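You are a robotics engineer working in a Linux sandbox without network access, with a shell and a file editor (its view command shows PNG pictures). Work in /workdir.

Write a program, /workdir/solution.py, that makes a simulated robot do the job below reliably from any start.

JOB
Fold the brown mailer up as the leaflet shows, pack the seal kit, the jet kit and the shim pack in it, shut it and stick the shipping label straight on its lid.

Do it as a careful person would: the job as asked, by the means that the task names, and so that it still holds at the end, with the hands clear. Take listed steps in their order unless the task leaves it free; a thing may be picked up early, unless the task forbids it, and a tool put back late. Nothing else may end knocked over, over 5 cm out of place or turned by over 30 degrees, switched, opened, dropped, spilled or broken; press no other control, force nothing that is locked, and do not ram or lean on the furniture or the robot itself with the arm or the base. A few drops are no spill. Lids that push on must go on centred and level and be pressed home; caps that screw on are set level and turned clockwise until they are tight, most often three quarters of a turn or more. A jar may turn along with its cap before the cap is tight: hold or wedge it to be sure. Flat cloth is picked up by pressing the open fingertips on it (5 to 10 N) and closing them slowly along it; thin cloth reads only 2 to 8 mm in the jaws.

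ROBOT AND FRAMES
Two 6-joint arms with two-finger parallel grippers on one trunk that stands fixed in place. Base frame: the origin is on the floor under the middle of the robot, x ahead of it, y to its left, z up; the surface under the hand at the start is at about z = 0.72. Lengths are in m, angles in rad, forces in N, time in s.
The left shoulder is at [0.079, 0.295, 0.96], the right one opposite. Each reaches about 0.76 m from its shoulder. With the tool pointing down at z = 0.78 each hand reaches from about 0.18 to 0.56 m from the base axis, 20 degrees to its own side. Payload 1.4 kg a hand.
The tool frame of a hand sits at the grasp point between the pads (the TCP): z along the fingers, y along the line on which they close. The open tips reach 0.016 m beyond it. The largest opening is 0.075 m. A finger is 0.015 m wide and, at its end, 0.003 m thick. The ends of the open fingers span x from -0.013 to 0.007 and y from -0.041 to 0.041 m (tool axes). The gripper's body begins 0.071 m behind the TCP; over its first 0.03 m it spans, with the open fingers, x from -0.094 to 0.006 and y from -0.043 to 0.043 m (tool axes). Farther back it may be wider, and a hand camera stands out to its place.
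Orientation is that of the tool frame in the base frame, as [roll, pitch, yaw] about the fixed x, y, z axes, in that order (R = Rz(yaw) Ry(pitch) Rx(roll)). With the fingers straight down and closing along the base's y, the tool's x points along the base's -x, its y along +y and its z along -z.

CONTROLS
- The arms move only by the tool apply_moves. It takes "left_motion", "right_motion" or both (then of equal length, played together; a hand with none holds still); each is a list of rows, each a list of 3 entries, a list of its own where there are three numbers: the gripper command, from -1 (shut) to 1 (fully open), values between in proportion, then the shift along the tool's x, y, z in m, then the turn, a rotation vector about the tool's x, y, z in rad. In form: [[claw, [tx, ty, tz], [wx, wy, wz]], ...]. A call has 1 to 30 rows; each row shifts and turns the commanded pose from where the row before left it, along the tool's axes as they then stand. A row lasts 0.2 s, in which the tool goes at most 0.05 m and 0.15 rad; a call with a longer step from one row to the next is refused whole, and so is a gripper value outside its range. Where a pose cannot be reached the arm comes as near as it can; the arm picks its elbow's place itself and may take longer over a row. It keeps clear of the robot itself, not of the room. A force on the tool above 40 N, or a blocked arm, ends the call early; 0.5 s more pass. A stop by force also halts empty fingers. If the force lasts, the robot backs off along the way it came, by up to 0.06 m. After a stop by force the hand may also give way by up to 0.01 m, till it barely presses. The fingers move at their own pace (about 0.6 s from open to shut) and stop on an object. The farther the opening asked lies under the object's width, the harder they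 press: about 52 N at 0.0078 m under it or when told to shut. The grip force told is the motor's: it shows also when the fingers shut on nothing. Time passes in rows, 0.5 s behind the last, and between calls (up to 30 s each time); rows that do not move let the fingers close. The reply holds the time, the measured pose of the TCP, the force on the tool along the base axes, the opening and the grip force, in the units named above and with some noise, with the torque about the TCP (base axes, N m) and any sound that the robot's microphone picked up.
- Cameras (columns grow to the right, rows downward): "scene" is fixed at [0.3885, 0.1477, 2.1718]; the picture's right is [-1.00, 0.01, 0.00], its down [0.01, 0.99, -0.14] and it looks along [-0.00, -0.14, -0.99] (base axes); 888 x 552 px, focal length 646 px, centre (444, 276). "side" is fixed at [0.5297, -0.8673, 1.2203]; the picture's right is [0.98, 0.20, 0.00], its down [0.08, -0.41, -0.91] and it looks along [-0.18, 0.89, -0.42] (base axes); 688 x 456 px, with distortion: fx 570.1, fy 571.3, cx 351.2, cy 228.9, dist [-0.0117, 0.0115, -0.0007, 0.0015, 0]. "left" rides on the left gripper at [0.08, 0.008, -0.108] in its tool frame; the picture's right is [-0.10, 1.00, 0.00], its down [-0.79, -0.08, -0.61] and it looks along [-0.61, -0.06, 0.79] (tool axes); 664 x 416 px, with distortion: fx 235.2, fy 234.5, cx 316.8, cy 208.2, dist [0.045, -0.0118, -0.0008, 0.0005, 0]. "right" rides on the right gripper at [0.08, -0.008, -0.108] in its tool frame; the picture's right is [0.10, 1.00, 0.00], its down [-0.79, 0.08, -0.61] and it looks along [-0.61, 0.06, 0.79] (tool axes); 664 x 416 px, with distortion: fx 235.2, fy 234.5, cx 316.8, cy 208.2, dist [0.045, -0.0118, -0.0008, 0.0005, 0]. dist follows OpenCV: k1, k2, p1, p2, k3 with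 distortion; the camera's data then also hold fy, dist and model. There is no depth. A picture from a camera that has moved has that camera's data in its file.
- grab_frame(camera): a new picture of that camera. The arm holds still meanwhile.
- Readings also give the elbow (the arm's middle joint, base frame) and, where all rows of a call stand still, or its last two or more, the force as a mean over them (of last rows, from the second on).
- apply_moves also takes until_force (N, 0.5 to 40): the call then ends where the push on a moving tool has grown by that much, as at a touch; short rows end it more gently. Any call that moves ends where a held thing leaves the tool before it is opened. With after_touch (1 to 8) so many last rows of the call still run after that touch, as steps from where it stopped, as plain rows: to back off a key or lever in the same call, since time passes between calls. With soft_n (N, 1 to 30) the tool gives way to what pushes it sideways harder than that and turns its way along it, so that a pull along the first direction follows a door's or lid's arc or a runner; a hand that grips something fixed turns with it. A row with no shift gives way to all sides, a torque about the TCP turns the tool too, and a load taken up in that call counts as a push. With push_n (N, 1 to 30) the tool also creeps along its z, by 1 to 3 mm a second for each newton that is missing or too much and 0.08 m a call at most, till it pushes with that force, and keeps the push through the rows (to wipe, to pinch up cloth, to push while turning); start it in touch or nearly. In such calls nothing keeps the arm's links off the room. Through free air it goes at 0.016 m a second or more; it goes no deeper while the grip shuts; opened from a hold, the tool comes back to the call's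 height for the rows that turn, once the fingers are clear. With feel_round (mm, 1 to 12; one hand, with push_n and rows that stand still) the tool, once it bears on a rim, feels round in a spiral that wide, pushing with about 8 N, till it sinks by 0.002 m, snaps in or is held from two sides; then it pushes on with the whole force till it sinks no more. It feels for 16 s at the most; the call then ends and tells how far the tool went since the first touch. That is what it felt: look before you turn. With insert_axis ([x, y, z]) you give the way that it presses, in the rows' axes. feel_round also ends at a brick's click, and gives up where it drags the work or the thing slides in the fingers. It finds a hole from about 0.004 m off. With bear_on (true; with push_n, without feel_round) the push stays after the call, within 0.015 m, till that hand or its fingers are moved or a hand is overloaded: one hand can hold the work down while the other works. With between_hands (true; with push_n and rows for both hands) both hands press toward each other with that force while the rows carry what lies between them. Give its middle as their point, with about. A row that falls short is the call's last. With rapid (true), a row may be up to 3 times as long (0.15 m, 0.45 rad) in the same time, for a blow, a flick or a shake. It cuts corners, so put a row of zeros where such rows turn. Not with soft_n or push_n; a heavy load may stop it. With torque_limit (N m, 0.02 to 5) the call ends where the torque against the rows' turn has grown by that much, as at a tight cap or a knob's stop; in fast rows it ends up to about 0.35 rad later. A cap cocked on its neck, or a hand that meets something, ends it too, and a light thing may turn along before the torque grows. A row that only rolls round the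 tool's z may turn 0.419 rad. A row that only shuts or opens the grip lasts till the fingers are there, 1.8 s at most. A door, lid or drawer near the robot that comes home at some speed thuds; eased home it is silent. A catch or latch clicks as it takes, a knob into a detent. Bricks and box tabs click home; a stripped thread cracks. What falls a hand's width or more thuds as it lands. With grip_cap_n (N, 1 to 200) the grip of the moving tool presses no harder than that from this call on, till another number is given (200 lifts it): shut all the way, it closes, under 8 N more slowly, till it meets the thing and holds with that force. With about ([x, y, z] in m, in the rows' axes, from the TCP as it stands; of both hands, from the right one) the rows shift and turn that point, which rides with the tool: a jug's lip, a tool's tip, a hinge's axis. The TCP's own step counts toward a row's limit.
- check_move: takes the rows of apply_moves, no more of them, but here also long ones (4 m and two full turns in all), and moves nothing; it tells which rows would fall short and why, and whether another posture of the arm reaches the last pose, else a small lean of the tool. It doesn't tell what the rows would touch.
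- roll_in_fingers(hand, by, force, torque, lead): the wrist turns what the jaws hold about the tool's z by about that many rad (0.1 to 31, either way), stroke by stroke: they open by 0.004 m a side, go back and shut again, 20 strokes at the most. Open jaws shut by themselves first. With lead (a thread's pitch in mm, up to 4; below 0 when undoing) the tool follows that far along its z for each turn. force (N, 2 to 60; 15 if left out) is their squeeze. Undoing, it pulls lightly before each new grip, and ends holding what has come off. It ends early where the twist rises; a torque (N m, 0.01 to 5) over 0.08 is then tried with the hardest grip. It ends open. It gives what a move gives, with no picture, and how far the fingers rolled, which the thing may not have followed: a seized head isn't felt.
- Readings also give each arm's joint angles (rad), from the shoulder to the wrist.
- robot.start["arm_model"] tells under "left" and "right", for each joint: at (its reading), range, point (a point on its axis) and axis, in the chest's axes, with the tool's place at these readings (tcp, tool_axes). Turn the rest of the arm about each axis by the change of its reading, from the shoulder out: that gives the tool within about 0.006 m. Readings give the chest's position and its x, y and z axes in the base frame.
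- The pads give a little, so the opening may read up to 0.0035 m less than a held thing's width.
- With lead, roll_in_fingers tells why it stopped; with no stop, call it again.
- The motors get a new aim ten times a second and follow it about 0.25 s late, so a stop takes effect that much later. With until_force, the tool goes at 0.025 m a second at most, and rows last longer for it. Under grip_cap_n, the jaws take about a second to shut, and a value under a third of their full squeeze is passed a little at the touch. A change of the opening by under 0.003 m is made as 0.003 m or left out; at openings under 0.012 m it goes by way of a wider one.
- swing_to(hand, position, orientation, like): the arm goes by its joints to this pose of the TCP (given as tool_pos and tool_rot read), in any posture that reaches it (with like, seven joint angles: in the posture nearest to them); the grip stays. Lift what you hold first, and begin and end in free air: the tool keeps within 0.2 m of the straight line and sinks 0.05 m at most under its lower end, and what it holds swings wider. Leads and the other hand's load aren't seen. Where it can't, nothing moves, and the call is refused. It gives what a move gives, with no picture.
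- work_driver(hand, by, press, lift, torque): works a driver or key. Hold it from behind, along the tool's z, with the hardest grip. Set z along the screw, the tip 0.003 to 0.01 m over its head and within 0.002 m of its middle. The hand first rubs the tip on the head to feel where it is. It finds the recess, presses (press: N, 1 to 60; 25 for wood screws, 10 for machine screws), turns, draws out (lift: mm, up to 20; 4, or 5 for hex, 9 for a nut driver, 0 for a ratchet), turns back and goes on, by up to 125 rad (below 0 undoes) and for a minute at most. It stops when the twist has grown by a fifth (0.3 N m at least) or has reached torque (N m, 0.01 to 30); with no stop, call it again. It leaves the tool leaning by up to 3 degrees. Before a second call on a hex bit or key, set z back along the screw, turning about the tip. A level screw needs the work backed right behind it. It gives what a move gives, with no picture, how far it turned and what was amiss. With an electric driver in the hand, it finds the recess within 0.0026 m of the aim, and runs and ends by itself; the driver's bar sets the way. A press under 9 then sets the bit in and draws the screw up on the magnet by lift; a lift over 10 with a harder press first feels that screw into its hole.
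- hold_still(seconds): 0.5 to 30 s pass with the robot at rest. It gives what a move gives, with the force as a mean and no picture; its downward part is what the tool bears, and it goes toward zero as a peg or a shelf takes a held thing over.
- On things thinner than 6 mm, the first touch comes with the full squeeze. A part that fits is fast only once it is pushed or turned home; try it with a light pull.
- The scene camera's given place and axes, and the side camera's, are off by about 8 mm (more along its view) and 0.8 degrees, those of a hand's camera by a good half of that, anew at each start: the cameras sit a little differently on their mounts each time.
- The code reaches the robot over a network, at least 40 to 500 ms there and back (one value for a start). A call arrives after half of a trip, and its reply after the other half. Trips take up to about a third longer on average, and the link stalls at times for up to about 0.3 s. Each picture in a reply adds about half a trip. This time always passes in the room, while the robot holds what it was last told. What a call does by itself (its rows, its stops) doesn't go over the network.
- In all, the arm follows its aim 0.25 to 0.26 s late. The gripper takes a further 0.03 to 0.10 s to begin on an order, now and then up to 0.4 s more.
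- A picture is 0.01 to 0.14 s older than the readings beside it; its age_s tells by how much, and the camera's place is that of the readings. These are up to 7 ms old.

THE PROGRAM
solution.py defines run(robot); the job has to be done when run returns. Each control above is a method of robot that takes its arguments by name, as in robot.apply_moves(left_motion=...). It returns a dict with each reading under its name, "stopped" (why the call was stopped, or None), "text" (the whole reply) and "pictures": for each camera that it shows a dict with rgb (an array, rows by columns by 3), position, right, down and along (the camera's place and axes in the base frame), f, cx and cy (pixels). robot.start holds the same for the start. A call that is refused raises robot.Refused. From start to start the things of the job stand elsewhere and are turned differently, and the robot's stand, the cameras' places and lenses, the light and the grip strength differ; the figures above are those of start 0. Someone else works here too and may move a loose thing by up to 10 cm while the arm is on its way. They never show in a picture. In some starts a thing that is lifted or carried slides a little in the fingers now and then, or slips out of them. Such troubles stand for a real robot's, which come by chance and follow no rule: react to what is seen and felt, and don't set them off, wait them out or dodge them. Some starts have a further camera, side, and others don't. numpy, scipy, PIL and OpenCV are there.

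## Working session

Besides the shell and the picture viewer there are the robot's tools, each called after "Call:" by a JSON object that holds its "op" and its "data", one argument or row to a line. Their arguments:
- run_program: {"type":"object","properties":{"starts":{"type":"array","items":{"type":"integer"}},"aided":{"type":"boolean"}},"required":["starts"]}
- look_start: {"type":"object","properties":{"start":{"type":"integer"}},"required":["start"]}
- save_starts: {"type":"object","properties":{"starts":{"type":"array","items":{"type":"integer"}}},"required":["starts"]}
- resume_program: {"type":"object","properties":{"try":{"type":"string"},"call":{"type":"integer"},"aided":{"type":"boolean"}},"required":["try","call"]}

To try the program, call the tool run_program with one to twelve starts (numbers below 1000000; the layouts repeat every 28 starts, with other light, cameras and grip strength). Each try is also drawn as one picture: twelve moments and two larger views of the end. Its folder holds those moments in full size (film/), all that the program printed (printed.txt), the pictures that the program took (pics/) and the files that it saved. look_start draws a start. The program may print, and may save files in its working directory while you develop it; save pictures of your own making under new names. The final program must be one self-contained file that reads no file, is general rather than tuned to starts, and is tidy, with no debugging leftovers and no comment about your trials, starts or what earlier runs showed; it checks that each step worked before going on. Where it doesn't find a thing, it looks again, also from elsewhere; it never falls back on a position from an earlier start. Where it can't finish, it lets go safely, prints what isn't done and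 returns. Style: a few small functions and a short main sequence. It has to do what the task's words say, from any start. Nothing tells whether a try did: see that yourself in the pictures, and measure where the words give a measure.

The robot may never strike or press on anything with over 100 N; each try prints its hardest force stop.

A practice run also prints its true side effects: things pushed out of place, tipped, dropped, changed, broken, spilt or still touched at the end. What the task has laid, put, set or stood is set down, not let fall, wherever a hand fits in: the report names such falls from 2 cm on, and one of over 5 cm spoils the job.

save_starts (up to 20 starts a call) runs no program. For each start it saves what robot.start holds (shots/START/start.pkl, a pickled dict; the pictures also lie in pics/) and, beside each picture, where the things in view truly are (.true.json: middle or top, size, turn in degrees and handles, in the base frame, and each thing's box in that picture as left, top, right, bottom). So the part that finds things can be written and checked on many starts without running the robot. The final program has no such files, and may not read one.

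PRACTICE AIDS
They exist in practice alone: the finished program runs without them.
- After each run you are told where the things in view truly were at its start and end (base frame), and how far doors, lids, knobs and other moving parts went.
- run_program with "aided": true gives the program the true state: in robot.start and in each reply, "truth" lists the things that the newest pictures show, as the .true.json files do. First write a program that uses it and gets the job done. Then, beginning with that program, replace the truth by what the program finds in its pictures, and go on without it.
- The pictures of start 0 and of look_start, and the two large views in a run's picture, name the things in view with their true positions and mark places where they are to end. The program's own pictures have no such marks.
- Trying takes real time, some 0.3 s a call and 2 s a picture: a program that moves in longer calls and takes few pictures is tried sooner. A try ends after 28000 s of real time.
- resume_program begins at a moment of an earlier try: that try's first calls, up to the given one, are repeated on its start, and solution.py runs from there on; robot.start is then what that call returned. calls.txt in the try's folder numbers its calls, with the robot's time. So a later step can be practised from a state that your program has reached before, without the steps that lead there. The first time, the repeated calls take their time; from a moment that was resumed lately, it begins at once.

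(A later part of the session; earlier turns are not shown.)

```bash
cd /workdir; ls; wc -l src/*.py
```

```text
dev
pics
runs
shots
solution.py
src
start0
tmp
  174 src/a_geo.py
  135 src/b_arm.py
  177 src/c_see.py
   93 src/d_find.py
  194 src/e_bot.py
  183 src/f_prepare.py
  365 src/g_fold.py
  316 src/h_finish.py
 1637 total
```

```bash
cd /workdir; cat src/h_finish.py
```

```text
# ---------------------------------------------------------------- packing, shutting, labelling

SLOTS = {'seal kit': .054, 'jet kit': -.055, 'shim pack': 0}
GATE = (-.25, -.02, .12)                    # the way to and from the box leads round its left wing


def kit_grip(bot, kit):
    """How the left hand is to stand at this kit, in the kit's frame."""
    pose = bot.things[kit]
    ray = pose[:2] - shoulder(-1)
    bearing = np.degrees(np.arctan2(ray[1], ray[0])) - pose[2]
    direction = bearing - 10 + wrap(10 - bearing, 180)
    for tilt in 0, 8, 16, 24:
        for way in direction, direction + 180:
            R = heading(way, 32, tilt * np.sign(wrap(bearing - way)))
            if bot.can(-1, [at((0, 0, .12), R), at(rz(bearing) @ (.012, 0, .015), R)], pose):
                return R
    raise GiveUp(f'the {kit} is out of reach')


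def fetch_kit(bot, kit):
    """Pick the kit up; gives the hand's waypoint at it."""
    gap = KITS[kit][1] + .022
    bot.move(-1, bot.rise(-1, .12) + [at(GATE, across(1, 0, 32), gap)])
    R = kit_grip(bot, kit)
    bot.move(-1, [at((0, 0, .115), R, gap), at((0, 0, .115), R, gap, rows=2)], bot.things[kit])
    on_board = cv2.pointPolygonTest(place(BOARD[0], bot.things['board'])[:, :2].astype(np.float32), bot.things[kit][:2], False) > 0
    seen = find_kit(bot.view(-1), kit, bot.things[kit], .03, PLANK * on_board)
    if seen is None or np.linalg.norm(seen[:2] - bot.things[kit][:2]) > .025:
        raise Upset(f'the {kit} is not where it was')
    bot.things[kit] = np.array([*seen[:2], bot.things[kit][2] + wrap(seen[2] - bot.things[kit][2], 180)])
    down = at((0, 0, PLANK * on_board + .004), R, gap, pace=.01)
    bot.move(-1, [down.shifted(.03 * Z, pace=.02), down.shifted(.03 * Z, rows=2), down, replace(down, rows=3),
                  replace(down, gap=0, rows=6)], bot.things[kit], cap=15)
    if abs(bot.width(-1) - KITS[kit][1]) > .008:
        raise Upset(f'missed the {kit}')
    return down


def stow_kit(bot, kit, down):
    u, gap = SLOTS[kit], KITS[kit][1] + .007
    R, z = across(1, -12 * np.sign(u), 32), .012 if u else .016
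    bot.move(-1, [down.shifted(.03 * Z, gap=0, pace=.015), down.shifted(.1 * Z, gap=0, pace=.035)], bot.things[kit])
    bot.move(-1, [at(GATE, R, 0), at((u, -.003, .105), R, 0), at((u, -.003, .105), R, 0, rows=2)])
    bot.move(-1, [at((u, -.003, .035), R, 0, pace=.02), at((u, -.003, z), R, 0, pace=.008), at((u, -.003, z), R, 0, rows=2),
                  at((u, -.003, z), R, gap, rows=4)])
    bot.move(-1, [at((u, -.003, .04), R, gap, pace=.015), at((u, -.003, .11), R, gap), at((-.17, -.003, .12), R, gap)], cap=200)


def packed(bot, kit):
    """Whether the kit, as last seen, lies in the box."""
    u, v, _ = rz(-bot.state['yaw']) @ (bot.things[kit] - bot.pose)
    return abs(u) < .085 and abs(v) < .045


def pack(bot):
    survey(bot, *KITS)
    for kit in KITS:
        def act():
            try:
                stow_kit(bot, kit, fetch_kit(bot, kit))
            except Upset:
                if abs(bot.width(-1) - KITS[kit][1]) < .008 and not bot.arms[-1].gap:
                    bot.move(-1, [bot.here(-1, (0, 0, .02 - bot.here(-1).tip[2]), pace=.01)])
                bot.back_off()
            survey(bot, *KITS)

        bot.until(lambda: packed(bot, kit), act, [], f'the {kit} does not go in', 4)


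def tuck_grip(bot, s, angle=0, gap=0, r=.044, u=.012, **options):
    return pinch('tuck', {**bot.state, 'back wall': 90, 'tuck': angle}, s * u, .2515 + r,
                 -V * cos(40) - s * U * sin(40), V * sin(40) - s * U * cos(40), gap, **options)


def take_tuck(bot, s):
    """Hold the upright lid by its tuck flap, and press the box down by it."""
    opened = tuck_grip(bot, s, 0, .045)
    bot.move(s, bot.rise(s, .16) + [at((s * .16, 0, .26), opened.R, .045), tuck_grip(bot, s, 0, .045, .085, .045), replace(opened, rows=4),
                                    replace(opened, rows=2), tuck_grip(bot, s, rows=4), tuck_grip(bot, s, force=-8 * Z)], cap=200)
    if not .001 < bot.width(s) < .007:
        raise Upset('missed the tuck flap')


def leave_tuck(bot, s):
    bot.move(s, [tuck_grip(bot, s, rows=2), tuck_grip(bot, s, 0, .045, rows=3), tuck_grip(bot, s, 0, .045, .085, .055),
                 at((s * .2, 0, .24), along(s, 50), .05)])


def fold_wing(bot, s):
    """Sweep the wing forward with one finger, then squeeze it against the lid so that it stays folded."""
    name = HAND[s] + ' wing'

    def finger(u, v, gap=.052, z=.142, **options):
        return at((s * u, v, z), along(s, 57), gap, -V, **options)

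    def arc(a):
        return finger(.0915 + .046 * cos(a) + .003 * sin(a), .0615 - .046 * sin(a) + .005 * cos(a),
                      force=-3 * (V * cos(a) + s * U * sin(a)), pace=.012)

    def squeeze(gap, u=.06, **options):
        return finger(u, np.interp(gap, [.03, .045, OPEN], [.064, .069, .074]) - gap, gap, **options)

    def act():
        take_tuck(bot, -s)
        bot.move(s, [finger(.18, 0, z=.19), finger(.18, .078, z=.175), finger(.14, .078)])
        bot.move(s, [arc(a) for a in (0, 20, 40, 60, 75, 90)])
        bot.move(s, [squeeze(.045, .064, force=2 * (V - s * U), pace=.01), squeeze(.045, .064, force=2 * (V - s * U))])
        bot.move(s, [squeeze(gap) for gap in np.linspace(.04, .02, 5)] + [squeeze(.02, rows=4)])
        if bot.width(s) > .04:
            raise Upset('the wing is wedged between the fingers')
        bot.move(s, [squeeze(.02, rows=40)])     # the crease takes its set slowly
        bot.move(s, [squeeze(gap) for gap in (.037, .047, .06, OPEN, OPEN)] + [squeeze(OPEN, .08, z=.195, pace=.015), squeeze(OPEN, .17, z=.195)])
        bot.state[name] = 87
        leave_tuck(bot, -s)

    bot.until(lambda: bot.state[name] > 77, act, [angles(name, 0, 110), angles('lid', -20, 20)], f'the {name} does not fold')


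def on_tuck(lid, tuck, r=.04, bend=0., lean=45, gap=0, height=0, **options):
    """A right finger on the tuck flap, r from its crease. It loads the lid's crease with bend (N m)."""
    normal, a = np.interp(tuck, [55, 100], [0, .23]) / r, lid + tuck
    tangent = (bend - normal * (.119 * cos(tuck) + r)) / (.119 * sin(tuck))
    tip = on_panel('tuck', {'back wall': 90, 'lid': lid, 'tuck': tuck}, .012, .2515 + r, -HALF - height)
    return at(tip, along(1, 20, lean), gap, V, **options,
              force=normal * (-V * cos(a) - Z * sin(a)) + tangent * (Z * cos(a) - V * sin(a)))


def on_lid_back(lid, force=0, height=0, **options):
    return at(on_panel('lid', {'back wall': 90, 'lid': lid}, -.02, .1846, -HALF) + height * Z, along(-1, 45, -8), 0,
              force=-force * (Z * sin(lid) + V * cos(lid)), **options)


def bend_tuck(bot):
    """Turn the tuck flap over and let go, so that it stays half folded."""
    def act():
        take_tuck(bot, 1)
        bot.state['tuck'] = 53
        bot.move(1, [tuck_grip(bot, 1, a, force=-4 * Z) for a in np.linspace(0, 75, 6)])
        bot.move(1, [on_tuck(2, 82, .044, .24, 72, .016, rows=2), on_tuck(5, 96, .044, .24, 58, .03)])
        bot.move(1, [on_tuck(0, 70, .044, .1, 55, .03, pace=.012), on_tuck(0, 50, .05, 0, 45, .03), on_tuck(0, 50, .1, 0, 45, .03)])

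    bot.until(lambda: bot.state['tuck'] > 40, act, [angles('tuck', 0, 70), angles('lid', -10, 20)], 'the tuck flap does not fold')


def touch_tuck(bot, r):
    """Set a fingertip on the half folded tuck flap."""
    lid, tuck = bot.state['lid'], min(bot.state['tuck'], 55)
    over = on_tuck(lid, tuck, r, lean=28, height=.04)
    bot.move(1, bot.rise(1, over.tip[2] + .02) + [over.shifted(.02 * Z), over, replace(over, rows=2),
                                                  on_tuck(lid, tuck, r, lean=28, height=.002, pace=.01)])


def crease_lid(bot):
    """Push the lid half down by the root of its tuck flap and let it come back: from then on it moves easily."""
    def act():
        touch_tuck(bot, .02)
        bot.move(1, [on_tuck(a, 70, .02, .27, 30 + a / 3, pace=.008) for a in [*np.linspace(bot.state['lid'] + 4, 43, 4), 43]])
        bot.move(1, [on_tuck(30, 60, .02, .1, 38, pace=.012), on_tuck(20, 55, .02, 0, 35), on_tuck(20, 55, .02, 0, 35, height=.04)])
        bot.state.update({'lid': 20, 'tuck': 53})

    bot.until(lambda: bot.state['lid'] > 13, act, [angles('lid', 0, 50), angles('tuck', 40, 70)], 'the lid does not fold')


def lower_lid(bot):
    """Bend the tuck flap under with one fingertip, and draw the lid half down by it."""
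    lid = bot.state['lid']
    touch_tuck(bot, .04)
    stages = [(min(lid + more, 44), tuck) for more, tuck in ((8, 70), (15, 85), (20, 100), (25, 114), (35, 114))]
    bot.move(1, [on_tuck(a, b, bend=.007 * (a - lid), lean=min(28 + (a + b - 70) / 4, 45), pace=.008) for a, b in stages])
    bot.state.update({'lid': 44, 'tuck': 110})
    bot.look([{'lid': lid, 'tuck': tuck} for lid in range(0, 61, 5) for tuck in (55, 110)], sides=(-1,))
    if bot.state['tuck'] < 95 or bot.state['lid'] < 30:
        raise Upset('the finger has slid off the tuck flap')


def shut_lid(bot):
    """The right hand leads the tuck flap in behind the front wall while the left hand presses the lid down."""
    def front(height=0, force=0, **options):
        return at((.035, -.035, LID_TOP + height), along(1, 25, 20), 0, force=-force * Z, **options)

    def act():
        lower_lid(bot)
        bot.move(-1, [on_lid_back(44, rows=3).shifted((-.12, .02, .08)), on_lid_back(44, 0, .04), on_lid_back(44, 0, .008, pace=.015),
                      on_lid_back(46, 2, pace=.006)])
        bot.go({1: [on_tuck(lid, tuck, bend=.1, rows=3) for lid, tuck in ((48, 116), (58, 116), (68, 112))],
                -1: [on_lid_back(lid, force, rows=3) for lid, force in ((48, 2.5), (58, 3.5), (68, 5))]})
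        bot.go({1: [bot.here(1, (0, -.015, .01), rows=2), bot.here(1, (.02, -.03, .06), rows=3)],
                -1: [on_lid_back(75, 8, rows=2), on_lid_back(90, 11, rows=6)]})
        bot.state.update({'lid': 90, 'tuck': 90, 'left wing': 90, 'right wing': 90})
        bot.move(1, [front(.05), front(.005, pace=.012), front(0, 12, rows=4), front(rows=2), front(.03), front(.08).shifted(.06 * U)])
        bot.move(-1, [on_lid_back(90, rows=2), on_lid_back(90, 0, .08)])

    choices = [[{'lid': lid, 'tuck': 55} for lid in range(0, 91, 5)] + [{'lid': lid, 'tuck': 95} for lid in range(70, 91, 5)]]
    bot.until(lambda: bot.state['lid'] > 84 and bot.state['tuck'] > 75, act, choices, 'the lid does not stay shut', 4)


LABEL_SPOT = np.array([.02, 0, 90])         # the label's pose on the lid, as the leaflet shows it


def label_grip(x, z, gap, pitch, yaw, **options):
    return at((x, 0, z), rz(yaw) @ level(pitch), gap, **options)


def peel_label(bot):
    """Pinch the label where it stands out from the feeder, and lift it off. Gives the fingers' pitch and yaw against it."""
    for tries_left in 1, 0:
        ray = bot.things['label'][:2] - shoulder(1)
        stand = (*bot.things['label'][:2], np.degrees(np.arctan2(ray[1], ray[0])))
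        over = at((-.03, 0, FEEDER_TOP + .09), heading(0, np.interp(np.linalg.norm(ray), [.45, .6], [20, 40])), .03)
        bot.move(1, bot.rise(1, .17, stand) + [over, replace(over, rows=2)], stand)
        seen = find_label(bot.view(1), bot.things['label'], .03, 18)
        if seen is not None:
            break
        if not tries_left:
            raise GiveUp('the label is not to be seen')
        survey(bot, 'label')

    def ways(pitch, yaw):
        return [label_grip(x, FEEDER_TOP + z, gap, pitch, yaw, **options) for x, z, gap, options in [
            (-.065, .09, .03, {}), (-.065, .015, .03, {}), (-.033, 0, .03, {'pace': .012}), (-.033, 0, .03, {'rows': 3}),
            (-.033, 0, 0, {'rows': 4}), (-.04, .015, 0, {'pace': .005}), (-.05, .09, 0, {})]]

    grips = sorted(((pitch, yaw) for pitch in (25, 32, 40, 46) for yaw in range(0, -41, -10)), key=lambda g: g[0] - g[1])
    grip = next((grip for grip in grips if bot.can(1, ways(*grip), seen)), None)
    if grip is None:
        raise GiveUp('the label is out of reach')
    bot.move(1, ways(*grip), seen, cap=200)
    return grip


def on_lid(bot):
    return np.array([*place((*LABEL_SPOT[:2], 0), bot.pose)[:2], bot.state['yaw'] + LABEL_SPOT[2]])


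def aim_label(bot, hold):
    """Hold the label over the lid and see how it sits in the fingers. Gives the pose to lead the hand by."""
    target = on_lid(bot)
    bot.move(1, [hold(-.033, .08), hold(-.033, .05), hold(-.033, .05, rows=3)], target)
    seen = find_label(bot.view(), target, .03, 18, LID_TOP + .04, length=.066)     # its free end droops
    if seen is None:
        raise Upset('the label is not in the hand')
    aside, twist = (rz(-seen[2]) @ (target - seen))[1:]
    return np.array([*place(aside * V, target)[:2], target[2] + twist * (abs(twist) > 7)])


def dab(v, z=0, force=0, u=0, **options):
    return at((LABEL_SPOT[0] + u, v, LID_TOP + z), along(-1, 50, -22, 25), 0, force=-force * Z, **options)


def wipe(v, z=0, force=0, drag=0, **options):
    return at((LABEL_SPOT[0], v, LID_TOP + z), along(1, 25, 0, 45), 0, force=-force * Z - drag * V, **options)


def stick_label(bot):
    """The right hand lays the label on; the left presses it down and holds it while the right slides out and wipes."""
    def hold(x, z, gap=0, steeper=0, **options):
        return label_grip(x, LID_TOP + z, gap, max(pitch + 8, 36) + steeper, yaw, **options)

    pitch, yaw = peel_label(bot)
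    pose = aim_label(bot, hold)
    bot.move(1, [hold(-.03, .025, pace=.008), hold(-.033, .004, pace=.006), hold(-.033, .004, rows=3)], pose)
    bot.move(-1, [dab(.035, .06), dab(.035, .015), dab(.035, pace=.008), dab(.035, 0, 8, rows=3), dab(.035, .01, rows=2),
                  dab(.018, .01), dab(.018, rows=2), dab(.018, 0, 8, rows=3), dab(.018, .01, rows=2),
                  dab(0, .01), dab(0, rows=2), dab(0, 0, 14, rows=3)])
    bot.move(1, [hold(-.033, .006, .01, rows=3), hold(-.055, .006, .01, 4, pace=.005), hold(-.055, .006, .01, 4, rows=3)], pose)
    bot.move(1, [hold(-.07, .006, .01, 12, pace=.01), hold(-.07, .025, .01, 12), hold(-.07, .035, .01, 12).shifted(-.07 * V)], pose)
    bot.move(1, [wipe(-.04, .06).shifted(.07 * U)])
    bot.move(-1, [dab(0, rows=3), dab(0, .02, pace=.01), dab(0, .05, u=-.08), dab(0, .012, u=-.08), dab(0, u=-.08, pace=.008),
                  dab(0, 0, 15, u=-.08)])
    bot.move(1, [wipe(.02, .05), wipe(.035, .015), wipe(.035, pace=.008), wipe(.035, 0, 6), wipe(-.041, 0, 6, 5, pace=.008),
                 wipe(-.041, 0, 6, 5, rows=2), wipe(-.041, rows=2), wipe(-.041, .06)])
    bot.move(-1, [dab(0, u=-.08, rows=3), dab(0, .08, u=-.15)])
    bot.look(angles('lid', 60, 95))
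    seen = find_label(bot.view(), on_lid(bot), .05, 30, LID_TOP)
    if seen is None or not near(seen, on_lid(bot), .015, 8):
        raise GiveUp('the label does not lie straight on the lid')


# ---------------------------------------------------------------- the job

def both_sides(step):
    return lambda bot: [step(bot, s) for s in HAND]


STEPS = [
    ('find the things', size_up),
    ('slide the board out of the way', park_board),
    ('lay the blank square', lambda bot: bring_mailer(bot, np.clip(table_front(bot) + .15, .31, .335))),
    ('crease the inner walls', both_sides(bend_inner_wall)),
    ('fold the back ears', both_sides(fold_back_ear)),
    ('crease the back wall', crease_back_wall),
    ('fold the front wall', fold_front_wall),
    ('fold the front ears', both_sides(fold_front_ear)),
    ('square the blank again', lambda bot: bring_mailer(bot, .395, rolling_y(bot))),
    ('roll the left side', fold_left_side),
    ('roll the right side', fold_right_side),
    ('stand the box ready', bring_box),
    ('pack the kits', pack),
    ('fold the wings', both_sides(fold_wing)),
    ('crease the tuck flap', bend_tuck),
    ('crease the lid', crease_lid),
    ('shut the lid', shut_lid),
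    ('stick the label on', stick_label),
    ('put the board back', put_board_back)]


def run(robot):
    bot = Bot(robot)
    for i, (_, step) in enumerate(STEPS):
        try:
            step(bot)
        except (GiveUp, Upset, robot.Refused) as reason:
            bot.back_off()
            print(f'Stopped: {reason}. Not done:', '; '.join(name for name, _ in STEPS[i:]))
            return
```

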